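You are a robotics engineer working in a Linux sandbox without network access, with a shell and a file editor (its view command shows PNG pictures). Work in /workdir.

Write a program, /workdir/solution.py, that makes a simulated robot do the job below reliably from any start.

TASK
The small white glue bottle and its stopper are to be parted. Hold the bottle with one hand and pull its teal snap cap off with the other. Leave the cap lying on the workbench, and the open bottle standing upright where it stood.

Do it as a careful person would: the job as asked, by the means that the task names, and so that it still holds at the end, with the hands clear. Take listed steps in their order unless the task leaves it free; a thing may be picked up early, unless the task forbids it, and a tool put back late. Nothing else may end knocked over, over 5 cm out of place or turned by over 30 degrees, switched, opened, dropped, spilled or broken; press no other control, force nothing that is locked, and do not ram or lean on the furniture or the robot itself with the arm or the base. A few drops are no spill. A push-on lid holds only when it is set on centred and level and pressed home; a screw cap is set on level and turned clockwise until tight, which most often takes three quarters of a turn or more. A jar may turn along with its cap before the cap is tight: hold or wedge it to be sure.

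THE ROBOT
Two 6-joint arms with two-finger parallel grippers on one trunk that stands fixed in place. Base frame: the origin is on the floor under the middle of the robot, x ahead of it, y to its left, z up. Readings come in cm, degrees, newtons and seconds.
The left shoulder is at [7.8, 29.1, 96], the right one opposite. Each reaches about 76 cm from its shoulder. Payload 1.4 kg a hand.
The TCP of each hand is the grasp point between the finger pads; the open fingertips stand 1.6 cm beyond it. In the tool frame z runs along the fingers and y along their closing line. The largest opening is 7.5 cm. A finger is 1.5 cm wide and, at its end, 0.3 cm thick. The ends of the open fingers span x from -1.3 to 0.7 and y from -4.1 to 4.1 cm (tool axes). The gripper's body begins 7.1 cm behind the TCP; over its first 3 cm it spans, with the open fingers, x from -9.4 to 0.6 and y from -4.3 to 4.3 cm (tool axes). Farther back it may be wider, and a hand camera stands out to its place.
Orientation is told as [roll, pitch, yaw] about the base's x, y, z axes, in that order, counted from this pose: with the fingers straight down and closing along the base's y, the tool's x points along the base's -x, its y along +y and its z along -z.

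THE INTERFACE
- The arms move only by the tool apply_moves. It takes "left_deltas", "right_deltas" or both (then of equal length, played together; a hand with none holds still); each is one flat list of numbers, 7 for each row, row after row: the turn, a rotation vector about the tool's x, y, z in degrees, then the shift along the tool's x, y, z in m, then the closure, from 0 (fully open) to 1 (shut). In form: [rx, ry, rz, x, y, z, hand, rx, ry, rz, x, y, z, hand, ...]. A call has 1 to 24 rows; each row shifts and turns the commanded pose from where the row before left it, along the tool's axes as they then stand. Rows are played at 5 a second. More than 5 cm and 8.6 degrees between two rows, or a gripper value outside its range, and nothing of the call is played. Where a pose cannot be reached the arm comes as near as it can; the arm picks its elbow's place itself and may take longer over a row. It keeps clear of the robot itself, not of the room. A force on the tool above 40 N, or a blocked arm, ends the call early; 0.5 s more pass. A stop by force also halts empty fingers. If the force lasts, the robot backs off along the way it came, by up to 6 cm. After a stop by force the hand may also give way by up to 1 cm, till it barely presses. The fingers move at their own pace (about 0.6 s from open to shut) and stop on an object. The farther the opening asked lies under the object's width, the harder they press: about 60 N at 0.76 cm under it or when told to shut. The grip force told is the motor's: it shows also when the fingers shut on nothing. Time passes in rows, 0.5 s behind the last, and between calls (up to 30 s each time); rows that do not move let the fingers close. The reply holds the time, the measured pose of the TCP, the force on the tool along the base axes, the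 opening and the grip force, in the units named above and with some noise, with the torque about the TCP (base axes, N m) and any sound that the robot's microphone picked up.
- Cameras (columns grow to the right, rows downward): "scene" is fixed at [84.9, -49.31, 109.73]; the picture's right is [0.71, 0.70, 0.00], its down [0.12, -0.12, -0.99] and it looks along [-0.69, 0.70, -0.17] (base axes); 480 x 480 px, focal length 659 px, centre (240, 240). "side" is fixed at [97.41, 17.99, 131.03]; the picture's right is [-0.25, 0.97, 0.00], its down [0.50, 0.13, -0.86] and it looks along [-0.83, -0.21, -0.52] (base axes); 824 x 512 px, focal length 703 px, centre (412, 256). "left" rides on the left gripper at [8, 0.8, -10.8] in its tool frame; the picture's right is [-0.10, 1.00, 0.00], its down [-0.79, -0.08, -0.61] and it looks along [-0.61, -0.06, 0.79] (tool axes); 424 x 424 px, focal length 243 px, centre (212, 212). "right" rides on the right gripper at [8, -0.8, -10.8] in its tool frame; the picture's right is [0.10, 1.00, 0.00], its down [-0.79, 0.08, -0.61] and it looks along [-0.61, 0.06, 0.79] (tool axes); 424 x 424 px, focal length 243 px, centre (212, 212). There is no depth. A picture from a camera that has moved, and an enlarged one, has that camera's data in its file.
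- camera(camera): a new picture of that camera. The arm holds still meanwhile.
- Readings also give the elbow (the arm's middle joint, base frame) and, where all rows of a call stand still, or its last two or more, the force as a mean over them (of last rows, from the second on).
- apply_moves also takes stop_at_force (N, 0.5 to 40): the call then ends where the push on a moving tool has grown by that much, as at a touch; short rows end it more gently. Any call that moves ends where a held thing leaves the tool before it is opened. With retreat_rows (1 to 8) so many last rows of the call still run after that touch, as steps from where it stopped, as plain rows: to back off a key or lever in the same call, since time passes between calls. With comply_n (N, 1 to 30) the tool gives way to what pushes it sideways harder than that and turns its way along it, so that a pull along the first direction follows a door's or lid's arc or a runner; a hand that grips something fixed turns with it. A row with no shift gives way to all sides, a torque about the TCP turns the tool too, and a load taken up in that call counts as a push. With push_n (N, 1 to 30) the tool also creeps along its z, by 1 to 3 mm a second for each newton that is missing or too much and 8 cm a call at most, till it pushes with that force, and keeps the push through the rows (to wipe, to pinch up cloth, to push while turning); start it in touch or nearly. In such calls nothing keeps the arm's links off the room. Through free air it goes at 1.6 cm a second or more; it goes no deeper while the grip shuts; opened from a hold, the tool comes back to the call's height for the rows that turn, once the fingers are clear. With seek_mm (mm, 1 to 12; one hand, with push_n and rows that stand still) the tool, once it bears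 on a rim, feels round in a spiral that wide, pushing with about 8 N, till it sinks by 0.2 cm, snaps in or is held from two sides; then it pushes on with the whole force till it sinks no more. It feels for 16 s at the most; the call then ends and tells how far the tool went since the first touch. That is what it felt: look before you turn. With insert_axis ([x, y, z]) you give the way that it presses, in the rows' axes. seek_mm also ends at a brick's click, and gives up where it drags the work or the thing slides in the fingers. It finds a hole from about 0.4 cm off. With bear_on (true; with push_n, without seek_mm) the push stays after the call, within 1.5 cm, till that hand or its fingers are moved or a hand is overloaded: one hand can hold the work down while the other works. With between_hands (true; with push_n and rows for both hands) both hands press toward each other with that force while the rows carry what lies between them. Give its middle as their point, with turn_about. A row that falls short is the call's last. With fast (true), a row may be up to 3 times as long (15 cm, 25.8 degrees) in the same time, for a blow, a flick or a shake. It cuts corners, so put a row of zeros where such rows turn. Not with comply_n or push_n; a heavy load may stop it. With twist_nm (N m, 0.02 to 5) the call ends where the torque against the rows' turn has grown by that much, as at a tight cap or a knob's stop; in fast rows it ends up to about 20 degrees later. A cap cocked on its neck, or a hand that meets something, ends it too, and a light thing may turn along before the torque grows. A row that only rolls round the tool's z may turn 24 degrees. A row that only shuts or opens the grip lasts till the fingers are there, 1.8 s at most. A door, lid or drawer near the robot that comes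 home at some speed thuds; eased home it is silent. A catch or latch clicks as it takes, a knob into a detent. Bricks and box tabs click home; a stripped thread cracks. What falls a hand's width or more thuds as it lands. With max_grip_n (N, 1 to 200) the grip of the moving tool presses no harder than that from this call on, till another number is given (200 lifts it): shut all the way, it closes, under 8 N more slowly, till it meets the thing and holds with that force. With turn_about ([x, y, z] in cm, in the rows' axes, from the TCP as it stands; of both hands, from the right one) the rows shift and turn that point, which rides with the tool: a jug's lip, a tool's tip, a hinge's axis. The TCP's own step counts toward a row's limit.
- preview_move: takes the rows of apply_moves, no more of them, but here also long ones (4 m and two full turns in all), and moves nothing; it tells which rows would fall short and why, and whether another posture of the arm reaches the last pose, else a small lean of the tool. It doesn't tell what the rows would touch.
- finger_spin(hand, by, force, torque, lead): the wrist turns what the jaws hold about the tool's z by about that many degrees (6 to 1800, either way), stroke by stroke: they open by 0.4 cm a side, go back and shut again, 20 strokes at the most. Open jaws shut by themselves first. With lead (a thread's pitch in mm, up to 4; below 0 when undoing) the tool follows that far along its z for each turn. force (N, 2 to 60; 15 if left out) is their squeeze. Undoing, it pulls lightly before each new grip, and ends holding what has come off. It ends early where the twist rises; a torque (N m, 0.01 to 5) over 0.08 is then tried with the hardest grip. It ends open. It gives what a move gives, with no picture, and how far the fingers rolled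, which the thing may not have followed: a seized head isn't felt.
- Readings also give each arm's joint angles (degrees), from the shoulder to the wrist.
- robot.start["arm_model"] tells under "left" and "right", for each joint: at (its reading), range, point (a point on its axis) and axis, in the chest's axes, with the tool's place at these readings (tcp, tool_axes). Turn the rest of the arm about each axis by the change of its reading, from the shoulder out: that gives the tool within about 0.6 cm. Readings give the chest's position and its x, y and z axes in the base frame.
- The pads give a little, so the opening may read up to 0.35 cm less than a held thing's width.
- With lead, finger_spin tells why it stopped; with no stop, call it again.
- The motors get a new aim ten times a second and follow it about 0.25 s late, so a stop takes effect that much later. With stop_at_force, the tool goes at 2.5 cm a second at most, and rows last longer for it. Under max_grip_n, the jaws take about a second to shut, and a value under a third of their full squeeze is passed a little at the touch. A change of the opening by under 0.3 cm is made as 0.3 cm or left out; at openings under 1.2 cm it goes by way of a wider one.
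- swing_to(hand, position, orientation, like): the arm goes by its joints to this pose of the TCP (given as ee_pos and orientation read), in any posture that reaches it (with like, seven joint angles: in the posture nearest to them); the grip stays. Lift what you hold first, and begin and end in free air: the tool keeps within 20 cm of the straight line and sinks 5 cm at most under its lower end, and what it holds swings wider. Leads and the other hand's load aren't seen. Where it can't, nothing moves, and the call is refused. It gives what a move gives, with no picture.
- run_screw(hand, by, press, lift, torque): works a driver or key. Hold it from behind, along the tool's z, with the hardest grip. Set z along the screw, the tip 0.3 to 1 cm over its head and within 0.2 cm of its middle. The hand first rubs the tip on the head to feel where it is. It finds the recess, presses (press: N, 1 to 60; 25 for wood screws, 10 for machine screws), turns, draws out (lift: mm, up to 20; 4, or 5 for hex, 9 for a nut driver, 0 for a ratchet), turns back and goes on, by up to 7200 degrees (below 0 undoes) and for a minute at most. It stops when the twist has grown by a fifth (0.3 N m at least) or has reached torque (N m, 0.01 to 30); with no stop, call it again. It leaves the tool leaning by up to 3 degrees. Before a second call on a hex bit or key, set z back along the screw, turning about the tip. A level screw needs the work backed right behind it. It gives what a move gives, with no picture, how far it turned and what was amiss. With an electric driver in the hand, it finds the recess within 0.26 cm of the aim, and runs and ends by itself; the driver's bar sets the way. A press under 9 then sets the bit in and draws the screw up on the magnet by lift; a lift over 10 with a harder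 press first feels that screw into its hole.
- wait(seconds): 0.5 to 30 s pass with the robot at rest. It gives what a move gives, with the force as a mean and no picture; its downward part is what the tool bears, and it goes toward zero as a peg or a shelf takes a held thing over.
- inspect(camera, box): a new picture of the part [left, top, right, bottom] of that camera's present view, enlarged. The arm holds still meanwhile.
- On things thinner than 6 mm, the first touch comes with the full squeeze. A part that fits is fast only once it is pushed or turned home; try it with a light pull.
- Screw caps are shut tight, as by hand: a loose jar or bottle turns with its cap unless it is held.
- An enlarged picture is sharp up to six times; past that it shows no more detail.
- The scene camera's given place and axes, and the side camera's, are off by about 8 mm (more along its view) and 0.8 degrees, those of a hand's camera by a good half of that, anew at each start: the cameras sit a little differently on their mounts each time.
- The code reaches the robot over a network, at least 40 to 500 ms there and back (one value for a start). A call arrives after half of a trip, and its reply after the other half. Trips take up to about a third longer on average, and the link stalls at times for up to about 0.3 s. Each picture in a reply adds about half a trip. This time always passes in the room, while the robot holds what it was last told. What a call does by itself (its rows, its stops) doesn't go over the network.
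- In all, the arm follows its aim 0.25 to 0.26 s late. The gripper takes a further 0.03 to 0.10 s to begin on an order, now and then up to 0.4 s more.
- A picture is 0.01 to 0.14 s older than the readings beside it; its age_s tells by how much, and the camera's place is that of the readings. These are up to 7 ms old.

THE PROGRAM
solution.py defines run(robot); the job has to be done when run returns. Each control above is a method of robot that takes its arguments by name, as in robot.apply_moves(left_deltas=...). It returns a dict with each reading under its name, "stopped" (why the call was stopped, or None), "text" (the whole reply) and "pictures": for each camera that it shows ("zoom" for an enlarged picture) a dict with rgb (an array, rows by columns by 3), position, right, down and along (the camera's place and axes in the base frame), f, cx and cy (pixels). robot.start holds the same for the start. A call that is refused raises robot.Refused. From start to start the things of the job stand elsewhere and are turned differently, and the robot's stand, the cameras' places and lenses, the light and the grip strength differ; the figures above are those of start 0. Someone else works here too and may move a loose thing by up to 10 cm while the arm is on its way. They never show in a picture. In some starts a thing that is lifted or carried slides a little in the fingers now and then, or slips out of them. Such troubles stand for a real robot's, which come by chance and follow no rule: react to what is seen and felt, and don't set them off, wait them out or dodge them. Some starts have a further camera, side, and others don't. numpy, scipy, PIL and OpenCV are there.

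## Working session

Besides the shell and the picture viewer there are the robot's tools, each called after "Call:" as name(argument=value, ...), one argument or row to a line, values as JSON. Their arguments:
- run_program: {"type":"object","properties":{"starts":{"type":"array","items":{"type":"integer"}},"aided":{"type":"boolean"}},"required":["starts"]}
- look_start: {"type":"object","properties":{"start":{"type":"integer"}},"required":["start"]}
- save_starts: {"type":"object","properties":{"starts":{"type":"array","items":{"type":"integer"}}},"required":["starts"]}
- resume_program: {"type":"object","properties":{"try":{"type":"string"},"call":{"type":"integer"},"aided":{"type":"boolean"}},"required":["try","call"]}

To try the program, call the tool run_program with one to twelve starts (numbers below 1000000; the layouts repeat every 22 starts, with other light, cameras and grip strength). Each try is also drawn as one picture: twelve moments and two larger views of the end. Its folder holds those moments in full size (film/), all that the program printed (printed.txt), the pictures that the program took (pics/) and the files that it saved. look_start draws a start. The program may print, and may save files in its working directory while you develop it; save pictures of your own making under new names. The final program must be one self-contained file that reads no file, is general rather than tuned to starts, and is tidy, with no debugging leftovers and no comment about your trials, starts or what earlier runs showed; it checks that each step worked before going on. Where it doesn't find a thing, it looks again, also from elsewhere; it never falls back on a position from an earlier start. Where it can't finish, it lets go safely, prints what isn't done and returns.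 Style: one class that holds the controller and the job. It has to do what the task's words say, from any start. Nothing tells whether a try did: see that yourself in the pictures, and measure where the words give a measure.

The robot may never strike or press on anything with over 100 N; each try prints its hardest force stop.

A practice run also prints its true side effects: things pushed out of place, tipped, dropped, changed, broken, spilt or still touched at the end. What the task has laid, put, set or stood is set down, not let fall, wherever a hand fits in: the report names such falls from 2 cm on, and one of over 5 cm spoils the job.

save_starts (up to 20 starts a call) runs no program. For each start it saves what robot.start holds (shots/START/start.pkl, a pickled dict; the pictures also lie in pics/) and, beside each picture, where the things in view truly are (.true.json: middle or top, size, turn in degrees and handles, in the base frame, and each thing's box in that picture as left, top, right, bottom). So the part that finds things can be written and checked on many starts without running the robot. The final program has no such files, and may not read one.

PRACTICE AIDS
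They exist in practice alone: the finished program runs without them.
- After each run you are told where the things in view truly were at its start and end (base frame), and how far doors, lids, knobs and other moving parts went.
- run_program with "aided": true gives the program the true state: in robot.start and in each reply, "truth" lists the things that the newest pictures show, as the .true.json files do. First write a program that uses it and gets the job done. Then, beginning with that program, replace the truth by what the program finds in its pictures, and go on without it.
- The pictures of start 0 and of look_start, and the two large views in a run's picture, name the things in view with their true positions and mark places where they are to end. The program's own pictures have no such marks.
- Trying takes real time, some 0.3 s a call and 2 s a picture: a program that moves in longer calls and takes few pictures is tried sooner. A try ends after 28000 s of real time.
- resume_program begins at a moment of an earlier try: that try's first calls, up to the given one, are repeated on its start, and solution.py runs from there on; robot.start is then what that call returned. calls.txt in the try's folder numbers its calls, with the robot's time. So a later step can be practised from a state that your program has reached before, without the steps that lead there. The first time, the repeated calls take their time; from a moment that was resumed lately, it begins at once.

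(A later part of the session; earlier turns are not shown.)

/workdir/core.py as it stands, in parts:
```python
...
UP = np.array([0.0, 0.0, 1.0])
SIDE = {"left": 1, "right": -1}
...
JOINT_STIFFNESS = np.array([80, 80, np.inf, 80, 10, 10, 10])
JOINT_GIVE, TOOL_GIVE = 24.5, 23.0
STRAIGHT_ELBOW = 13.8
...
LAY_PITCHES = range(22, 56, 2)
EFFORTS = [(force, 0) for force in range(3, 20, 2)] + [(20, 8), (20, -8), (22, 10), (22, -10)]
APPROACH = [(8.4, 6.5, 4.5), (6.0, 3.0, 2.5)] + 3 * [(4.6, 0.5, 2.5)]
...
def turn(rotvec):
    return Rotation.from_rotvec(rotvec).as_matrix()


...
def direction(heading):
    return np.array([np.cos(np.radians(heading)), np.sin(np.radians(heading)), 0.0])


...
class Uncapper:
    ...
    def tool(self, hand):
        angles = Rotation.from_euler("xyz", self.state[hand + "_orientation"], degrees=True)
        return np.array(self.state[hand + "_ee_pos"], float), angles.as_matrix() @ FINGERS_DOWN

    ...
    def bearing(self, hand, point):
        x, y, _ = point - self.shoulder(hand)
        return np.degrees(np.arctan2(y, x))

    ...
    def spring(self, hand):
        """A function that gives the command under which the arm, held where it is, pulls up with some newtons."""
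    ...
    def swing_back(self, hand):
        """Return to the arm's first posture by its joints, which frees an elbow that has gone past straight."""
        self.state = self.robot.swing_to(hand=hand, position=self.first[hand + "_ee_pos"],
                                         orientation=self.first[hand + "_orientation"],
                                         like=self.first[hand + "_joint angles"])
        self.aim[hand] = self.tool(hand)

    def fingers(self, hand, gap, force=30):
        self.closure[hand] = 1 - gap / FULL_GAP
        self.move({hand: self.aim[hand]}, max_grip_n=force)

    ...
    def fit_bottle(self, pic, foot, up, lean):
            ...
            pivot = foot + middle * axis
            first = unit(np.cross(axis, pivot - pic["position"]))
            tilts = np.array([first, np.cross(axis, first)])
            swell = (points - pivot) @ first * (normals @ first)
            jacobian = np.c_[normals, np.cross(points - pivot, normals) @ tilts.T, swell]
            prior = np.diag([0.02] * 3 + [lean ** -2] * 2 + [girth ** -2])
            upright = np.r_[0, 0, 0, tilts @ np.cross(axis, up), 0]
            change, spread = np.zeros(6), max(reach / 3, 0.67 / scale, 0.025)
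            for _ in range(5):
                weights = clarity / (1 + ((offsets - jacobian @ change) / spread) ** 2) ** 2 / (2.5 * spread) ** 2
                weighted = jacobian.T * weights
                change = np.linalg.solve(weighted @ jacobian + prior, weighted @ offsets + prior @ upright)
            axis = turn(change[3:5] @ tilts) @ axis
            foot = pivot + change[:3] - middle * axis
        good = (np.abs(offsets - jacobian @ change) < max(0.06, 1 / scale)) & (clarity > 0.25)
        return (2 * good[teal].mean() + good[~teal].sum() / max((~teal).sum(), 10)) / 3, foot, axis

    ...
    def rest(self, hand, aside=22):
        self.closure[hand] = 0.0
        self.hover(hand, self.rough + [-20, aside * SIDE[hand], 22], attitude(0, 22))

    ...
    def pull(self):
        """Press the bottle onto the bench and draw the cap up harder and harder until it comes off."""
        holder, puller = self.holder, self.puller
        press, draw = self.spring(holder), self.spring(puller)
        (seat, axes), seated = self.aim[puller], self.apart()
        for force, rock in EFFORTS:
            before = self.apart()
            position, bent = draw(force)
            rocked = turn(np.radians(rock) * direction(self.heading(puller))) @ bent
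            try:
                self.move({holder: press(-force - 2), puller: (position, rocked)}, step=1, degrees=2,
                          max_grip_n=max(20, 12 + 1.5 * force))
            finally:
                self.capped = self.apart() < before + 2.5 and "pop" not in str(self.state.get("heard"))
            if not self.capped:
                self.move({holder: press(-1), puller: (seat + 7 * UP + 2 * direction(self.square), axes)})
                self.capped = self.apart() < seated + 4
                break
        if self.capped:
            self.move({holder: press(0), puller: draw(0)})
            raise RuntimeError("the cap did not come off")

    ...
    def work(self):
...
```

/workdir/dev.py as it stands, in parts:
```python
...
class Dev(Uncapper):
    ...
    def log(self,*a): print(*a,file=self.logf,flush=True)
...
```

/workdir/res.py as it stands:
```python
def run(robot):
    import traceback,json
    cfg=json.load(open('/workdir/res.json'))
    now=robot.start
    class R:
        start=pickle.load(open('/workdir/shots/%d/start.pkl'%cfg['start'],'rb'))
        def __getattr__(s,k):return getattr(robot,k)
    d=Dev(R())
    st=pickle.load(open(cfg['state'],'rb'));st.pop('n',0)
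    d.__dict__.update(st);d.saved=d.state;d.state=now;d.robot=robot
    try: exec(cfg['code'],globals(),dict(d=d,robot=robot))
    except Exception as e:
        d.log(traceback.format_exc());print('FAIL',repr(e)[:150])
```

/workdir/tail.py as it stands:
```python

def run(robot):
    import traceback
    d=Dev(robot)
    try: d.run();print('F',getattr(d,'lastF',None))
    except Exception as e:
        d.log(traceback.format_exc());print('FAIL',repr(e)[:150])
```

Call:
resume_program(
  try="023_start7",
  call=117,
)

```text
start 7: the program ran to its end; ended at 159 s after 12 calls; force stops 0; side effects: glue is still touched; picture: runs/027_start7/film.png
truly, at the start (base frame, cm): instant glue bottle middle [72.0, -9.6, 82.3], turned -90.0 degrees
truly, at the end (base frame, cm): instant glue bottle middle [66.0, -13.5, 82.3], turned -87.0 degrees; glue cap middle [65.9, -13.5, 86.0], turned -88.0 degrees; small powder cup middle [102.3, 3.2, 79.6], turned -90.0 degrees; paper sheet middle [100.5, -35.0, 78.0], its own corners [[89.7, -20.4, 78.0], [90.3, -50.0, 78.0], [111.2, -49.7, 78.0], [110.7, -20.0, 78.0]], 100% lying open
give [ 0.   -0.52  0.   -0.33 -1.39  0.   -0.01]
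4 cart 5.6 rot 8.8 jl [1.98 0.82 6.14] [-0.8, 0.8, 4.2]
8 cart 11.4 rot 17.6 jl [ 3.95  1.84 11.98] [1.0, -1.4, 6.6]
11 cart 15.7 rot 23.6 jl [ 5.41  2.93 15.54] [0.5, -1.0, 10.2]
13 cart 18.6 rot 28.0 jl [ 6.35  3.49 18.31] [0.3, -0.1, 12.6]
14 cart 20.0 rot 29.9 jl [ 6.86  4.02 19.2 ] [0.5, 0.3, 13.9]
15 cart 21.3 rot 31.7 jl [ 7.48  4.05 20.38] [2.5, -1.9, 14.0]
15.5 cart 22.0 rot 32.7 jl [ 7.74  4.22 20.97] [0.9, -1.5, 14.3]
16 cart 22.6 rot 33.7 jl [ 8.    4.18 21.77] [5.0, -3.5, 14.4]
16.5 cart 23.3 rot 34.8 jl [ 8.26  4.45 22.36] [3.0, -2.2, 14.9]
17 cart 24.0 rot 35.8 jl [ 8.52  4.51 23.05] [2.2, -1.7, 14.8]
17.5 stopped in row 2 (left hand): the arm was blocked; the commanded pose is now the measured one
```

```bash
cd /workdir && grep -E ' (16[89]|17[0-3])\.[0-9] s' runs/026_start7/calls.txt
sed -i 's/^JOINT_GIVE, TOOL_GIVE = 24.5, 23.0/JOINT_GIVE, TOOL_GIVE = 24.5, 24.5/' core.py
cat > res_code.py <<'EOF'
import re
d.state=robot.start
T=open('/workdir/runs/026_start7/log.txt').read().split('== pull')[0].split('\n')
for h in SIDE:
    L=[l for l in T if l.startswith('mv '+h[0])][-1]
    a=[np.array(x.replace(',',' ').split(),float) for x in re.findall(r'\[([^\]]*)\]',L)[:3]]
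    p,R=d.tool(h);d.aim[h]=(p-a[1],turn(-np.radians(a[2]))@R)
d.closure={'left':1.0,'right':1.0};d.capped=True;d.held={'left':'bottle','right':'cap'};d.square=0
G=type(d).__mro__[1].spring.__globals__
G['EFFORTS']=[(f,0) for f in range(3,20,2)]+[(20,0),(21,0),(22,0),(22,3),(22,-3)]
try:d.pull()
except RuntimeError as e:print(e)
print(d.lastF,d.capped)
EOF
python - <<'EOF'
import json
json.dump({"start":7,"state":"/workdir/runs/026_start7/state.pkl","code":"exec(open('/workdir/res_code.py').read(),dict(globals(),d=d,robot=robot))"},open('/workdir/res.json','w'))
EOF
cat core.py dev.py res.py > solution.py
```

```text
144 168.0 s inspect
145 170.6 s apply_moves
146 173.0 s apply_moves
```

Call:
resume_program(
  try="026_start7",
  call=145,
)

```text
start 7: the program ran to its end; ended at 193 s after 14 calls; force stops 0; side effects: glue is still touched; glue/cap is still touched; picture: runs/028_start7/film.png
truly, at the start (base frame, cm): instant glue bottle middle [72.0, -9.6, 82.3], turned -90.0 degrees
truly, at the end (base frame, cm): instant glue bottle middle [66.0, -12.8, 82.7], turned -85.0 degrees; glue cap middle [67.7, -12.8, 93.2], turned -90.0 degrees; teaspoon middle [98.0, -11.5, 78.7], turned -8.0 degrees; small powder cup middle [102.3, 3.2, 79.6], turned -90.0 degrees; paper sheet middle [100.5, -35.0, 78.0], its own corners [[89.7, -20.4, 78.0], [90.3, -50.0, 78.0], [111.2, -49.7, 78.0], [110.7, -20.0, 78.0]], 100% lying open
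22 False
```

```bash
cd /workdir && cut -c1-190 runs/028_start7/log.txt | tail -22
```

```text
mv l t179 [ 65.06 -13.2   80.5 ] lag [ 4.17 -3.11 13.45] [-12.6 -18.   -0.2] F [1.9, -2.0, 8.3] gap 2.7 26.5 q4 54.1 q5 -48.2 
mv r t179 [ 65.51 -12.86  87.41] lag [-1.94 -0.71 -6.73] [-2.1 12.4 -2.6] F [-0.2, 0.2, -8.6] gap 1.22 27.1 q4 70.4 q5 -3.9 
mv l t180 [ 64.95 -13.12  80.38] lag [ 5.37 -3.96 15.89] [-15.  -21.4  -0.1] F [4.5, -3.0, 8.5] gap 2.7 26.5 q4 54.8 q5 -48.3 
mv r t180 [ 65.53 -12.84  87.51] lag [-2.15 -0.84 -8.36] [-2.4 15.3 -3.4] F [0.1, -0.2, -8.7] gap 1.22 25.9 q4 70.5 q5 -4.1 
mv l t182 [ 64.83 -13.09  80.24] lag [ 6.67 -4.93 18.2 ] [-17.3 -24.9  -0.1] F [0.8, 0.1, 11.5] gap 2.68 32.1 q4 55.3 q5 -48.4 
mv r t182 [ 65.5  -12.77  87.62] lag [-2.33 -0.92 -9.98] [-2.8 17.9 -3.8] F [3.0, 0.2, -11.4] gap 1.22 32.2 q4 70.5 q5 -4.3 
mv l t183 [ 64.77 -13.01  80.01] lag [ 7.49 -5.48 19.35] [-18.5 -26.7  -0.3] F [4.3, -3.4, 12.7] gap 2.68 32.1 q4 55.6 q5 -48.2 
mv r t183 [ 65.54 -12.82  87.71] lag [ -2.38  -1.12 -11.63] [-3.2 20.6 -4.6] F [0.8, 0.1, -12.9] gap 1.22 32.2 q4 70.5 q5 -4.4 
mv l t185 [ 64.81 -12.99  80.05] lag [ 7.53 -5.46 19.39] [-18.5 -26.8  -0.2] F [3.8, -3.0, 12.4] gap 2.68 31.8 q4 55.6 q5 -48.3 
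mv r t185 [ 65.57 -12.72  87.84] lag [ -2.38  -1.15 -13.24] [-3.5 23.2 -5.3] F [-1.7, -0.7, -15.1] gap 1.22 32.4 q4 70.5 q5 -4.6 
mv l t186 [ 64.87 -12.94  80.21] lag [ 7.59 -5.41 19.55] [-18.5 -27.   -0.1] F [2.1, -2.3, 12.8] gap 2.68 32.2 q4 55.6 q5 -48.3 
mv r t186 [ 65.66 -12.65  88.11] lag [ -2.25  -1.21 -14.7 ] [-3.6 25.7 -5.9] F [-1.1, 0.1, -17.6] gap 1.22 31.8 q4 70.5 q5 -5.2 
mv l t187 [ 64.99 -12.88  80.46] lag [ 7.71 -5.35 19.8 ] [-18.6 -27.4   0.2] F [3.9, -1.5, 13.2] gap 2.68 31.7 q4 55.6 q5 -48.5 
mv r t187 [ 65.79 -12.55  88.42] lag [ -2.08  -1.17 -15.26] [-3.4 26.3 -5.9] F [-3.9, 0.1, -18.0] gap 1.2 31.7 q4 70.5 q5 -6.2 
mv l t188 [ 65.12 -12.87  80.7 ] lag [ 7.84 -5.34 20.04] [-18.6 -27.7   0.3] F [1.2, -2.3, 13.9] gap 2.68 42.7 q4 55.2 q5 -48.4 
mv r t188 [ 65.89 -12.51  88.65] lag [ -1.92  -1.19 -15.89] [-3.4 27.2 -6.2] F [-2.0, -0.7, -17.7] gap 1.19 54.4 q4 70.4 q5 -6.6 
mv l t189 [ 65.18 -12.81  80.8 ] lag [ 7.9  -5.28 20.14] [-18.7 -27.8   0.4] F [2.4, -1.7, 13.5] gap 2.68 42.7 q4 55.3 q5 -48.6 
mv r t189 [ 65.99 -12.39  88.91] lag [ -1.74  -1.13 -16.49] [-3.4 28.1 -6.4] F [1.7, 0.5, -19.0] gap 1.19 54.0 q4 70.3 q5 -7.1 
mv l t190 [ 65.11 -12.63  80.01] lag [ 7.83 -5.1  19.35] [-18.2 -26.5   0.8] F [1.6, -1.3, 13.4] gap 2.68 42.8 q4 55.5 q5 -47.5  heard:pop
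mv r t190 [ 67.79 -11.27 106.27] lag [ 0.06 -0.01  0.87] [-0.  -1.1 -0.4] F [3.2, 1.0, 1.7] gap 1.17 54.0 q4 64.0 q5 -21.0  heard:pop
mv l t193 [ 65.48 -13.06  81.57] lag [-0.03  0.3   0.52] [ 0.1 -0.4  0.4] F [-6.1, 5.4, 3.7] gap 2.68 42.8 q4 54.0 q5 -47.6 
mv r t193 [ 67.42 -12.74  94.25] lag [-0.23  0.21  0.73] [ 0.6 -0.6  0.8] F [-7.1, 0.7, 0.3] gap 1.17 54.2 q4 53.5 q5 12.6 
```

```bash
cd /workdir && sed -n 78,100p runs/026_start7/calls.txt
```

```text
78 95.9 s inspect
79 96.1 s camera
80 97.2 s apply_moves
81 99.8 s apply_moves
82 100.8 s apply_moves
83 101.8 s apply_moves
84 102.8 s apply_moves
85 104.6 s swing_to
86 105.9 s apply_moves
87 106.0 s camera
88 106.2 s inspect
89 107.1 s apply_moves
90 108.1 s apply_moves
91 109.1 s apply_moves
92 110.1 s apply_moves
93 111.8 s swing_to
94 114.2 s apply_moves
95 114.3 s camera
96 114.5 s inspect
97 115.6 s apply_moves
98 116.7 s apply_moves
99 119.5 s apply_moves
100 119.5 s inspect
```

```bash
cd /workdir && python - <<'EOF'
s=open('core.py').read()
def rep(a,b):
    global s
    assert s.count(a)==1,(s.count(a),a)
    s=s.replace(a,b)
rep("EFFORTS = [(force, 0) for force in range(3, 20, 2)] + [(20, 8), (20, -8), (22, 10), (22, -10)]","EFFORTS = [(force, 0) for force in range(3, 22, 2)] + [(22, 3), (22, -3), (23, 6), (23, -6)]")
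rep("max_grip_n=max(20, 12 + 1.5 * force))","max_grip_n=20 + force ** 2 / 12)")
open('core.py','w').write(s)
EOF
cat > res_code.py <<'EOF'
d.state=robot.start
for i in range(3):
    d.swing_back('left');print(d.state['text'][:200].replace('\n',' | '));print(d.state['stopped'],d.state['left_joint angles'],d.tool('left')[0])
EOF
cat core.py dev.py res.py > solution.py
```

```text
(no output)
```

Call:
resume_program(
  try="026_start7",
  call=84,
)

```text
start 7: the program ran to its end; ended at 106 s after 3 calls; force stops 0; side effects: none; picture: runs/029_start7/film.png
truly, at the start (base frame, cm): instant glue bottle middle [72.0, -9.6, 82.3], turned -90.0 degrees
truly, at the end (base frame, cm): instant glue bottle middle [65.8, -13.4, 82.3], turned -86.0 degrees; glue cap middle [65.8, -13.4, 86.0], turned -86.0 degrees
clock: 104.6 | left_ee_pos: [44.16, -6.14, 95.56] | left_orientation: [-13.7, -16.1, -10.7] | left_ft_force: [2.8, -2.0, 3.4] | left_torque: [0.02, -0.01, 0.0] | left_finger_gap: 7.5 | left_finger_force: 0.1 | left
None [39.8, 69.1, 0.0, 1.4, 89.0, 85.7, 28.0] [44.16 -6.14 95.56]
clock: 105.4 | left_ee_pos: [44.16, -6.14, 95.55] | left_orientation: [-13.7, -16.1, -10.7] | left_ft_force: [2.8, -1.6, 3.5] | left_torque: [0.0, 0.01, -0.05] | left_finger_gap: 7.5 | left_finger_force: 0.1 | left
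None [39.8, 69.1, 0.0, 1.4, 89.0, 85.7, 28.0] [44.16 -6.14 95.55]
clock: 106.2 | left_ee_pos: [44.16, -6.15, 95.55] | left_orientation: [-13.7, -16.1, -10.7] | left_ft_force: [2.0, -1.7, 3.3] | left_torque: [-0.01, -0.03, -0.04] | left_finger_gap: 7.5 | left_finger_force: 0.0 | l
None [39.8, 69.1, 0.0, 1.4, 89.0, 85.7, 28.0] [44.16 -6.15 95.55]
```

```bash
cd /workdir && cat > res_code.py <<'EOF'
d.state=robot.start
print(d.first['left_ee_pos'],d.first['left_orientation'],d.first['left_joint angles'])
d.swing_back('left');print({k:v for k,v in d.state.items() if not k.startswith(('left','right','chest','text'))});print(d.state['text'][-500:].replace('\n',' | '))
print(d.state['left_joint angles'],d.tool('left')[0])
d.fingers('left',7.5)
d.swing_back('left');print(d.state['left_joint angles'],d.tool('left')[0])
EOF
```

```text
(no output)
```

Call:
resume_program(
  try="026_start7",
  call=84,
)

```text
start 7: the program ran to its end; ended at 106 s after 2 calls; force stops 0; side effects: none; picture: runs/030_start7/film.png
truly, at the start (base frame, cm): instant glue bottle middle [72.0, -9.6, 82.3], turned -90.0 degrees
truly, at the end (base frame, cm): instant glue bottle middle [65.8, -13.4, 82.3], turned -86.0 degrees; glue cap middle [65.8, -13.4, 86.0], turned -86.0 degrees
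[25.85, 8.35, 102.28] [-0.5, 0.2, -0.1] [41.5, 12.3, 0.0, 81.2, 86.3, 89.5, 41.3]
{'stopped': None, 'clock': 104.6, 'pictures': {}}
t_finger_force: 0.1 | left_joint angles: [40.1, 68.9, 0.0, 1.4, 88.9, 85.8, 28.2] | left_elbow: [26.42, 12.9, 105.5] | right_ee_pos: [46.37, -36.04, 100.96] | right_orientation: [0.1, -21.9, 0.1] | right_ft_force: [-4.3, 1.3, -4.1] | right_torque: [0.04, -0.04, -0.02] | right_finger_gap: 7.5 | right_finger_force: 0.1 | right_joint angles: [-9.0, 20.2, 0.0, 74.1, 64.0, 86.5, -8.5] | right_elbow: [17.0, -31.71, 120.81] | chest position: [0.0, -0.01, 95.99] | chest axes: [[1.0, 0.0, 0.0], [0.0, 1.0, 0.0], [0.0, 0.0, 1.0]]
[40.1, 68.9, 0.0, 1.4, 88.9, 85.8, 28.2] [44.02 -6.3  95.76]
FAIL RuntimeError('stopped in row 2 (left hand): the arm was blocked; the commanded pose is now the measured one')
```

```bash
cd /workdir && cat > res_code.py <<'EOF'
d.state=robot.start
h='left';p,R=d.tool(h)
def sw(pos,ori,like=d.first['left_joint angles']):
    try:
        d.state=robot.swing_to(hand=h,position=list(map(float,pos)),orientation=list(map(float,ori)),like=like);d.aim[h]=d.tool(h)
        print(d.state['clock'],d.state['stopped'],d.state['left_joint angles'],d.tool('left')[0])
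    except robot.Refused as e:print('REF',e)
sw(p+10*direction(d.bearing(h,p)+180)+3*UP,d.state['left_orientation'])
sw(d.first['left_ee_pos'],d.first['left_orientation'])
d.rest(h);print(d.state['left_joint angles'],d.tool('left')[0])
EOF
```

```text
(no output)
```

Call:
resume_program(
  try="026_start7",
  call=84,
)

```text
start 7: the program ran to its end; ended at 107 s after 3 calls; force stops 0; side effects: none; picture: runs/031_start7/film.png
truly, at the start (base frame, cm): instant glue bottle middle [72.0, -9.6, 82.3], turned -90.0 degrees
truly, at the end (base frame, cm): instant glue bottle middle [65.8, -13.4, 82.3], turned -86.0 degrees; glue cap middle [65.8, -13.4, 86.0], turned -86.0 degrees
104.2 None [35.6, 82.9, 0.0, 0.7, 50.6, 85.9, -1.3] [59.04 -9.28 88.02]
105.4 None [40.0, 66.5, 0.0, 1.7, 88.8, 86.4, 25.3] [44.27 -5.93 97.69]
FAIL RuntimeError('stopped in row 2 (left hand): the arm was blocked; the commanded pose is now the measured one')
```

```bash
cd /workdir && sed -i 's/        for _ in range(5):\n            try:/X/' core.py && python - <<'EOF'
s=open('core.py').read()
a='''        for _ in range(5):
            try:
                return self.work()'''
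assert a in s
s=s.replace(a,a.replace('5','6'))
open('core.py','w').write(s)
EOF
cat core.py dev.py tail.py > solution.py
cat > elbow.py <<'EOF'
import glob,re,sys
for pat in sys.argv[1:]:
  for d in sorted(glob.glob('runs/%s_*'%pat)):
    sec='';R=[]
    for l in open(d+'/log.txt'):
        if l.startswith('=='):sec=l[3:].strip()
        m=re.search(r'q4 (\S+) q5 (\S+)',l)
        if m:R.append((float(m[1]),float(m[2]),sec,l[3:10]))
    a=min(R);b=max(R,key=lambda r:abs(r[1]))
    print(d,'min q4',a[0],a[2:],' max q5',b[1],b[2:])
EOF
```

```text
(no output)
```

Call:
run_program(
  starts=[200,201,202,203,204,205,206,207,208,209,210],
)

```text
start 200: the program ran to its end; ended at 177 s after 140 calls; force stops 0; side effects: none; picture: runs/032_start200/film.png
truly, at the start (base frame, cm): instant glue bottle middle [62.0, 8.8, 82.3], turned -90.0 degrees; glue cap middle [62.0, 8.8, 86.0], turned -90.0 degrees
truly, at the end (base frame, cm): instant glue bottle middle [61.9, 8.6, 82.3], turned -90.0 degrees; glue cap middle [58.1, 28.5, 78.6], turned -99.0 degrees
F 13

start 201: the program ran to its end; ended at 441 s after 443 calls; force stops 0; side effects: glue tipped; glue was pushed out of place; picture: runs/032_start201/film.png
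truly, at the start (base frame, cm): instant glue bottle middle [67.0, -13.0, 82.3], turned -90.0 degrees; glue cap middle [67.0, -13.0, 86.0], turned -90.0 degrees
truly, at the end (base frame, cm): instant glue bottle middle [67.5, -12.7, 79.4], turned -91.0 degrees; glue cap middle [61.0, -26.5, 78.6], turned -80.0 degrees
Setback: stopped in row 6 (right hand): the held thing left the tool; the commanded pose is now the measured one
Setback: the bottle was not found
Setback: the bottle was not found
Setback: the bottle was not found
Setback: the bottle was not found
Setback: the bottle was not found
Not done: the open bottle was not seen standing in its place.
F 15

start 202: the program ran to its end; ended at 222 s after 151 calls; force stops 0; side effects: none; picture: runs/032_start202/film.png
truly, at the start (base frame, cm): instant glue bottle middle [62.0, -8.6, 82.3], turned -90.0 degrees; glue cap middle [62.0, -8.6, 86.0], turned -90.0 degrees
truly, at the end (base frame, cm): instant glue bottle middle [62.0, -8.7, 82.3], turned -93.0 degrees; glue cap middle [57.2, -30.9, 78.6], turned -90.0 degrees
F 15

start 203: the program ran to its end; ended at 221 s after 143 calls; force stops 0; side effects: none; picture: runs/032_start203/film.png
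truly, at the start (base frame, cm): instant glue bottle middle [67.0, -11.3, 82.3], turned -90.0 degrees; glue cap middle [67.0, -11.3, 86.0], turned -90.0 degrees
truly, at the end (base frame, cm): instant glue bottle middle [67.1, -11.1, 82.3], turned -89.0 degrees; glue cap middle [63.4, -31.2, 78.6], turned -95.0 degrees
F 13

start 204: the program ran to its end; ended at 129 s after 87 calls; force stops 0; side effects: none; picture: runs/032_start204/film.png
truly, at the start (base frame, cm): instant glue bottle middle [60.3, 0.0, 82.3], turned -90.0 degrees; glue cap middle [60.3, 0.0, 86.0], turned -90.0 degrees
truly, at the end (base frame, cm): instant glue bottle middle [60.1, -0.1, 82.3], turned -89.0 degrees; glue cap middle [63.3, -22.5, 78.6], turned -85.0 degrees
F 17

start 205: the program ran to its end; ended at 201 s after 136 calls; force stops 0; side effects: none; picture: runs/032_start205/film.png
truly, at the start (base frame, cm): instant glue bottle middle [72.0, -9.6, 82.3], turned -90.0 degrees
truly, at the end (base frame, cm): instant glue bottle middle [72.1, -9.1, 82.3], turned -89.0 degrees; glue cap middle [69.0, -29.1, 78.6], turned -86.0 degrees
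truly, parts that move: compass leg turns from 0 (shut) to 75 (open) degrees: 12 at the start, 12 to 12 on the way, 12 at the end
F 15

start 206: the program ran to its end; ended at 102 s after 76 calls; force stops 0; side effects: none; picture: runs/032_start206/film.png
truly, at the start (base frame, cm): instant glue bottle middle [55.8, 5.0, 82.3], turned -90.0 degrees; glue cap middle [55.8, 5.0, 86.0], turned -90.0 degrees
truly, at the end (base frame, cm): instant glue bottle middle [55.6, 5.2, 82.3], turned -91.0 degrees; glue cap middle [57.5, 26.9, 78.6], turned -95.0 degrees
F 15

start 207: the program ran to its end; ended at 165 s after 138 calls; force stops 0; side effects: none; picture: runs/032_start207/film.png
truly, at the start (base frame, cm): instant glue bottle middle [67.0, 0.2, 82.3], turned -90.0 degrees; glue cap middle [67.0, 0.2, 86.0], turned -90.0 degrees
truly, at the end (base frame, cm): instant glue bottle middle [67.2, 0.3, 82.3], turned -90.0 degrees; glue cap middle [63.3, -22.3, 78.6], turned -74.0 degrees
F 17

start 208: the program ran to its end; ended at 186 s after 140 calls; force stops 0; side effects: none; picture: runs/032_start208/film.png
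truly, at the start (base frame, cm): instant glue bottle middle [67.0, -5.3, 82.3], turned -90.0 degrees; glue cap middle [67.0, -5.3, 86.0], turned -90.0 degrees
truly, at the end (base frame, cm): instant glue bottle middle [67.7, -4.8, 82.3], turned -89.0 degrees; glue cap middle [62.7, -27.0, 78.6], turned -76.0 degrees
F 15

start 209: the program ran to its end; ended at 167 s after 133 calls; force stops 0; side effects: none; picture: runs/032_start209/film.png
truly, at the start (base frame, cm): instant glue bottle middle [62.0, -12.5, 82.3], turned -90.0 degrees; glue cap middle [62.0, -12.5, 86.0], turned -90.0 degrees
truly, at the end (base frame, cm): instant glue bottle middle [62.5, -12.5, 82.3], turned -87.0 degrees; glue cap middle [57.6, -29.5, 78.6], turned -86.0 degrees
F 13

start 210: the program ran to its end; ended at 194 s after 148 calls; force stops 0; side effects: none; picture: runs/032_start210/film.png
truly, at the start (base frame, cm): instant glue bottle middle [62.0, -9.4, 82.3], turned -90.0 degrees; glue cap middle [62.0, -9.4, 86.0], turned -90.0 degrees
truly, at the end (base frame, cm): instant glue bottle middle [61.8, -9.4, 82.3], turned -89.0 degrees; glue cap middle [56.2, -25.7, 78.6], turned -88.0 degrees
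F 15
```

Call:
run_program(
  starts=[211,212,213,214,215,216,217,218,219,220,221],
)

```text
start 211: the program ran to its end; ended at 136 s after 87 calls; force stops 0; side effects: none; picture: runs/033_start211/film.png
truly, at the start (base frame, cm): instant glue bottle middle [67.3, -5.0, 82.3], turned -90.0 degrees; glue cap middle [67.3, -5.0, 86.0], turned -90.0 degrees
truly, at the end (base frame, cm): instant glue bottle middle [67.1, -4.7, 82.3], turned -89.0 degrees; glue cap middle [68.4, -26.6, 78.6], turned -83.0 degrees
F 15

start 212: the program ran to its end; ended at 200 s after 144 calls; force stops 0; side effects: none; picture: runs/033_start212/film.png
truly, at the start (base frame, cm): instant glue bottle middle [67.0, -17.9, 82.3], turned -90.0 degrees; glue cap middle [67.0, -17.9, 86.0], turned -90.0 degrees
truly, at the end (base frame, cm): instant glue bottle middle [66.8, -18.0, 82.3], turned -88.0 degrees; glue cap middle [63.7, -32.1, 78.6], turned -84.0 degrees
F 15

start 213: the program ran to its end; ended at 228 s after 145 calls; force stops 0; side effects: none; picture: runs/033_start213/film.png
truly, at the start (base frame, cm): instant glue bottle middle [67.0, -17.1, 82.3], turned -90.0 degrees; glue cap middle [67.0, -17.1, 86.0], turned -90.0 degrees
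truly, at the end (base frame, cm): instant glue bottle middle [67.3, -16.7, 82.3], turned -88.0 degrees; glue cap middle [63.2, -31.1, 78.6], turned -86.0 degrees
F 13

start 214: the program ran to its end; ended at 182 s after 132 calls; force stops 0; side effects: none; picture: runs/033_start214/film.png
truly, at the start (base frame, cm): instant glue bottle middle [62.0, 7.6, 82.3], turned -90.0 degrees; glue cap middle [62.0, 7.6, 86.0], turned -90.0 degrees
truly, at the end (base frame, cm): instant glue bottle middle [62.3, 7.7, 82.3], turned -87.0 degrees; glue cap middle [57.6, 30.8, 78.6], turned -91.0 degrees
F 17

start 215: the program ran to its end; ended at 184 s after 151 calls; force stops 0; side effects: none; picture: runs/033_start215/film.png
truly, at the start (base frame, cm): instant glue bottle middle [72.0, 3.0, 82.3], turned -90.0 degrees
truly, at the end (base frame, cm): instant glue bottle middle [72.0, 3.0, 82.3], turned -90.0 degrees; glue cap middle [69.0, -19.2, 78.6], turned 95.0 degrees
F 17

start 216: the program ran to its end; ended at 117 s after 87 calls; force stops 0; side effects: none; picture: runs/033_start216/film.png
truly, at the start (base frame, cm): instant glue bottle middle [59.6, 5.0, 82.3], turned -90.0 degrees; glue cap middle [59.6, 5.0, 86.0], turned -90.0 degrees
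truly, at the end (base frame, cm): instant glue bottle middle [59.5, 4.7, 82.3], turned -91.0 degrees; glue cap middle [62.3, 26.2, 78.6], turned 88.0 degrees
F 15

start 217: the program ran to its end; ended at 184 s after 153 calls; force stops 0; side effects: none; picture: runs/033_start217/film.png
truly, at the start (base frame, cm): instant glue bottle middle [67.0, 3.4, 82.3], turned -90.0 degrees; glue cap middle [67.0, 3.4, 86.0], turned -90.0 degrees
truly, at the end (base frame, cm): instant glue bottle middle [67.1, 3.4, 82.3], turned -90.0 degrees; glue cap middle [63.9, 25.9, 78.6], turned -92.0 degrees
F 15

start 218: the program ran to its end; ended at 179 s after 147 calls; force stops 0; side effects: none; picture: runs/033_start218/film.png
truly, at the start (base frame, cm): instant glue bottle middle [72.0, -8.1, 82.3], turned -90.0 degrees
truly, at the end (base frame, cm): instant glue bottle middle [72.2, -7.8, 82.3], turned -92.0 degrees; glue cap middle [68.9, -31.5, 78.6], turned -85.0 degrees
F 13

start 219: the program ran to its end; ended at 164 s after 133 calls; force stops 0; side effects: none; picture: runs/033_start219/film.png
truly, at the start (base frame, cm): instant glue bottle middle [62.0, -17.1, 82.3], turned -90.0 degrees; glue cap middle [62.0, -17.1, 86.0], turned -90.0 degrees
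truly, at the end (base frame, cm): instant glue bottle middle [62.1, -16.8, 82.3], turned -88.0 degrees; glue cap middle [57.5, -30.6, 78.6], turned 90.0 degrees
F 15

start 220: the program ran to its end; ended at 104 s after 81 calls; force stops 0; side effects: none; picture: runs/033_start220/film.png
truly, at the start (base frame, cm): instant glue bottle middle [55.8, 0.0, 82.3], turned -90.0 degrees; glue cap middle [55.8, 0.0, 86.0], turned -90.0 degrees
truly, at the end (base frame, cm): instant glue bottle middle [55.7, 0.3, 82.3], turned -89.0 degrees; glue cap middle [58.0, -22.5, 78.6], turned -85.0 degrees
F 15

start 221: the program ran to its end; ended at 116 s after 80 calls; force stops 0; side effects: none; picture: runs/033_start221/film.png
truly, at the start (base frame, cm): instant glue bottle middle [61.7, 5.0, 82.3], turned -90.0 degrees; glue cap middle [61.7, 5.0, 86.0], turned -90.0 degrees
truly, at the end (base frame, cm): instant glue bottle middle [61.6, 5.0, 82.3], turned -92.0 degrees; glue cap middle [62.3, 27.1, 78.6], turned -96.0 degrees
F 13
```

```bash
cd /workdir && grep -n -B26 -A14 'left the tool' runs/032_start201/log.txt | cut -c1-210; python elbow.py 032 033
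```

```text
183-  placed [ 0.05  0.05 -0.06]
184-FIT 28 right ('0.99', array([ 60.96, -11.91,  80.46]), 'd', array([0.59, 0.54, 0.84]), array([-2.9, -3.5]), 'teal 0.00 0.36 0.00')
185-EDGE (np.float64(3.0999999999996746), np.float64(0.0))
186-== put_back
187-== grasp right bottle 11.026233071143078 4.3 12
188-mv r t160 [ 49.18 -15.26  88.3 ] lag [-0.02  0.08 -0.35] [-0.4  0.7 -0. ] F [1.4, -0.5, -1.5] gap 7.49 0.1 q4 130.6 q5 -23.4 
189-mv r t162 [ 54.12 -13.56  89.14] lag [-0.06  0.18  0.36] [-0.2 -0.5  0.2] F [-7.1, -2.6, 1.0] gap 7.49 0.1 q4 110.6 q5 -7.3 
190-mv r t163 [ 54.09 -13.6   88.31] lag [-0.13  0.23  0.24] [-0.1 -0.2  0. ] F [-4.5, -0.8, 0.9] gap 7.49 0.1 q4 109.9 q5 -6.3 
191-  placed [-0.07  0.05 -0.12]
192-FIT 31 right ('0.96', array([ 61.04, -12.12,  79.95]), 'd', array([ 0.04, -0.22, -0.51]), array([-3.4, -3.7]), 'teal -0.00 0.37 0.00')
193-mv r t164 [ 57.72 -13.25  85.78] lag [-0.16  0.05  0.31] [ 0.2  0.1 -0.3] F [-4.3, -1.9, 1.0] gap 7.49 0.1 q4 102.0 q5 -8.3 
194-  placed [-0.02 -0.18  0.07]
195-FIT 32 right ('0.96', array([ 60.97, -12.26,  79.72]), 'd', array([-0.05, -0.14, -0.22]), array([-3.2, -3.6]), 'teal 0.00 0.37 0.01')
196-mv r t166 [ 60.43 -12.53  84.55] lag [0.05 0.16 0.59] [ 0.3 -0.5 -0.3] F [-5.1, -1.4, 0.7] gap 7.49 0.1 q4 94.3 q5 -7.8 
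197-mv r t167 [ 60.39 -12.61  84.32] lag [0.21 0.19 0.64] [ 0.4 -0.7 -0. ] F [-4.5, -1.2, 0.8] gap 7.49 0.0 q4 94.3 q5 -7.5 
198-  placed [0.16 0.03 0.05]
199-FIT 33 right ('0.95', array([ 60.86, -12.36,  79.55]), 'd', array([-0.11, -0.08, -0.17]), array([-3.1, -3.3]), 'teal -0.01 0.33 0.01')
200-mv r t169 [ 60.34 -12.69  84.05] lag [0.41 0.21 0.89] [ 0.7 -0.9  0.3] F [-0.2, 1.6, 1.5] gap 7.49 0.0 q4 94.6 q5 -8.0 
201-mv r t170 [ 60.16 -12.71  83.82] lag [0.44 0.21 0.91] [ 0.6 -0.6  0.4] F [-0.4, -0.3, 2.2] gap 7.49 0.1 q4 94.6 q5 -7.5 
202-  placed [ 0.03 -0.    0.02]
203-mv r t174 [ 60.05 -12.86  83.49] lag [0.33 0.06 0.58] [ 0.3 -0.5  0. ] F [-2.3, -0.7, 1.3] gap 2.72 14.1 q4 95.1 q5 -8.0 
204-== carry
205-mv r t175 [ 59.96 -12.8   83.56] lag [ 0.24  0.12 -0.35] [ 0.1 -0.3  0.1] F [-3.0, -1.0, -1.8] gap 2.72 13.9 q4 94.8 q5 -7.3 
206-mv r t177 [ 59.59 -13.1   83.77] lag [-0.22 -0.12 -1.27] [-0.4  1.4  0.1] F [-3.6, -0.7, -2.8] gap 2.73 7.1 q4 94.5 q5 -4.8 
207-mv r t178 [ 59.87 -12.91  84.59] lag [-0.4  -0.17 -1.37] [-0.6  2.   0.1] F [1.5, 0.2, -2.2] gap 2.73 7.8 q4 94.3 q5 -5.2 
208-  placed [-0.18 -0.05 -0.1 ]
209:mv r t181 [ 64.1  -12.57  86.65] lag [0. 0. 0.] [0. 0. 0.] F [-1.3, 0.2, -0.3] gap 0.0 15.0 q4 80.3 q5 1.3 stopped in row 6 (right hand): the held thing left the tool; the commanded pose is now the measured
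210-== let_go
211-== release right
212-mv r t182 [ 64.1  -12.57  86.64] lag [ 0.    0.   -0.01] [0. 0. 0.] F [-2.8, -0.8, -0.6] gap 7.46 0.1 q4 80.3 q5 1.3 
213-mv r t184 [ 61.54 -13.15  89.28] lag [ 0.38 -0.01 -0.38] [-0.   0.1  0.1] F [5.5, 0.6, -0.8] gap 7.46 0.0 q4 87.6 q5 1.9 
214-  placed [ 0.38 -0.01 -0.37]
215-mv r t186 [ 57.87 -13.71  97.87] lag [ 0.04  0.   -1.16] [ 0.4  1.1 -0. ] F [0.6, 0.3, -2.3] gap 7.46 0.0 q4 86.4 q5 16.7 
216-  placed [-0.34  0.01 -0.78]
217-mv r t189 [ 39.33 -40.26  98.97] lag [-0.2   0.07 -0.92] [ 0.1  0.6 -0.3] F [1.5, -0.1, -1.9] gap 7.46 0.1 q4 96.3 q5 56.2 
218-  placed [-0.24  0.07  0.24]
219-== release left
220-mv l t190 [39.6   3.58 99.79] lag [ 0.09 -0.1   0.15] [-0.  -0.5 -0.6] F [-0.6, -0.5, 0.3] gap 7.5 0.1 q4 68.6 q5 67.3 
221-mv l t191 [39.5   3.7  99.01] lag [ 0.02 -0.07  0.43] [ 0.1 -1.  -0.6] F [-0.4, -1.0, 0.3] gap 7.5 0.1 q4 70.0 q5 66.4 
222-  placed [-0.07  0.03  0.28]
223-== locate
runs/032_start200 min q4 67.0 ('lay_cap', 'l t104 ')  max q5 -73.3 ('grasp right bottle 40.0 2.0 20', 'r t55 [')
runs/032_start201 min q4 45.7 ('touch_down right', 'r t126 ')  max q5 69.7 ('get_ready', 'l t4 [4')
runs/032_start202 min q4 75.7 ('lay_cap', 'r t129 ')  max q5 -73.2 ('grasp left bottle -40.0 2.0 20', 'l t68 [')
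runs/032_start203 min q4 49.0 ('touch_down right', 'r t136 ')  max q5 70.4 ('get_ready', 'l t4 [ ')
runs/032_start204 min q4 40.4 ('lay_cap', 'r t83 [')  max q5 -76.4 ('release left', 'l t113 ')
runs/032_start205 min q4 35.4 ('carry', 'r t181 ')  max q5 68.0 ('get_ready', 'l t5 [4')
runs/032_start206 min q4 61.0 ('touch_down left', 'l t77 [')  max q5 -83.0 ('release right', 'r t88 [')
runs/032_start207 min q4 38.5 ('touch_down right', 'r t110 ')  max q5 -77.6 ('release left', 'l t121 ')
runs/032_start208 min q4 49.1 ('grasp right bottle 21.98729426856817 4.3 12', 'r t17 [')  max q5 -70.5 ('release left', 'l t133 ')
runs/032_start209 min q4 74.9 ('lay_cap', 'r t96 [')  max q5 -73.6 ('release left', 'l t120 ')
runs/032_start210 min q4 77.6 ('get_ready', 'l t3 [ ')  max q5 -77.0 ('grasp left bottle -40.0 2.0 20', 'l t69 [')
runs/033_start211 min q4 36.1 ('pull', 'r t87 [')  max q5 66.9 ('release left', 'l t125 ')
runs/033_start212 min q4 32.7 ('touch_down right', 'r t135 ')  max q5 72.2 ('get_ready', 'l t4 [ ')
runs/033_start213 min q4 41.4 ('touch_down right', 'r t151 ')  max q5 71.7 ('release left', 'l t168 ')
runs/033_start214 min q4 70.7 ('touch_down left', 'l t121 ')  max q5 -73.3 ('grasp right bottle 40.0 2.0 20', 'r t60 [')
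runs/033_start215 min q4 38.2 ('grasp right bottle 24.43119035968777 4.3 12', 'r t14 [')  max q5 -64.9 ('release left', 'l t135 ')
runs/033_start216 min q4 37.8 ('touch_down left', 'l t93 [')  max q5 -76.9 ('release right', 'r t103 ')
runs/033_start217 min q4 39.8 ('carry', 'l t166 ')  max q5 -72.6 ('release right', 'r t136 ')
runs/033_start218 min q4 36.7 ('carry', 'r t162 ')  max q5 69.6 ('release left', 'l t139 ')
runs/033_start219 min q4 62.9 ('get_ready', 'l t4 [4')  max q5 68.9 ('get_ready', 'l t4 [4')
runs/033_start220 min q4 72.2 ('touch_down right', 'r t66 [')  max q5 -86.1 ('release left', 'l t91 [')
runs/033_start221 min q4 41.2 ('touch_down left', 'l t91 [')  max q5 -74.5 ('release right', 'r t101 ')
```

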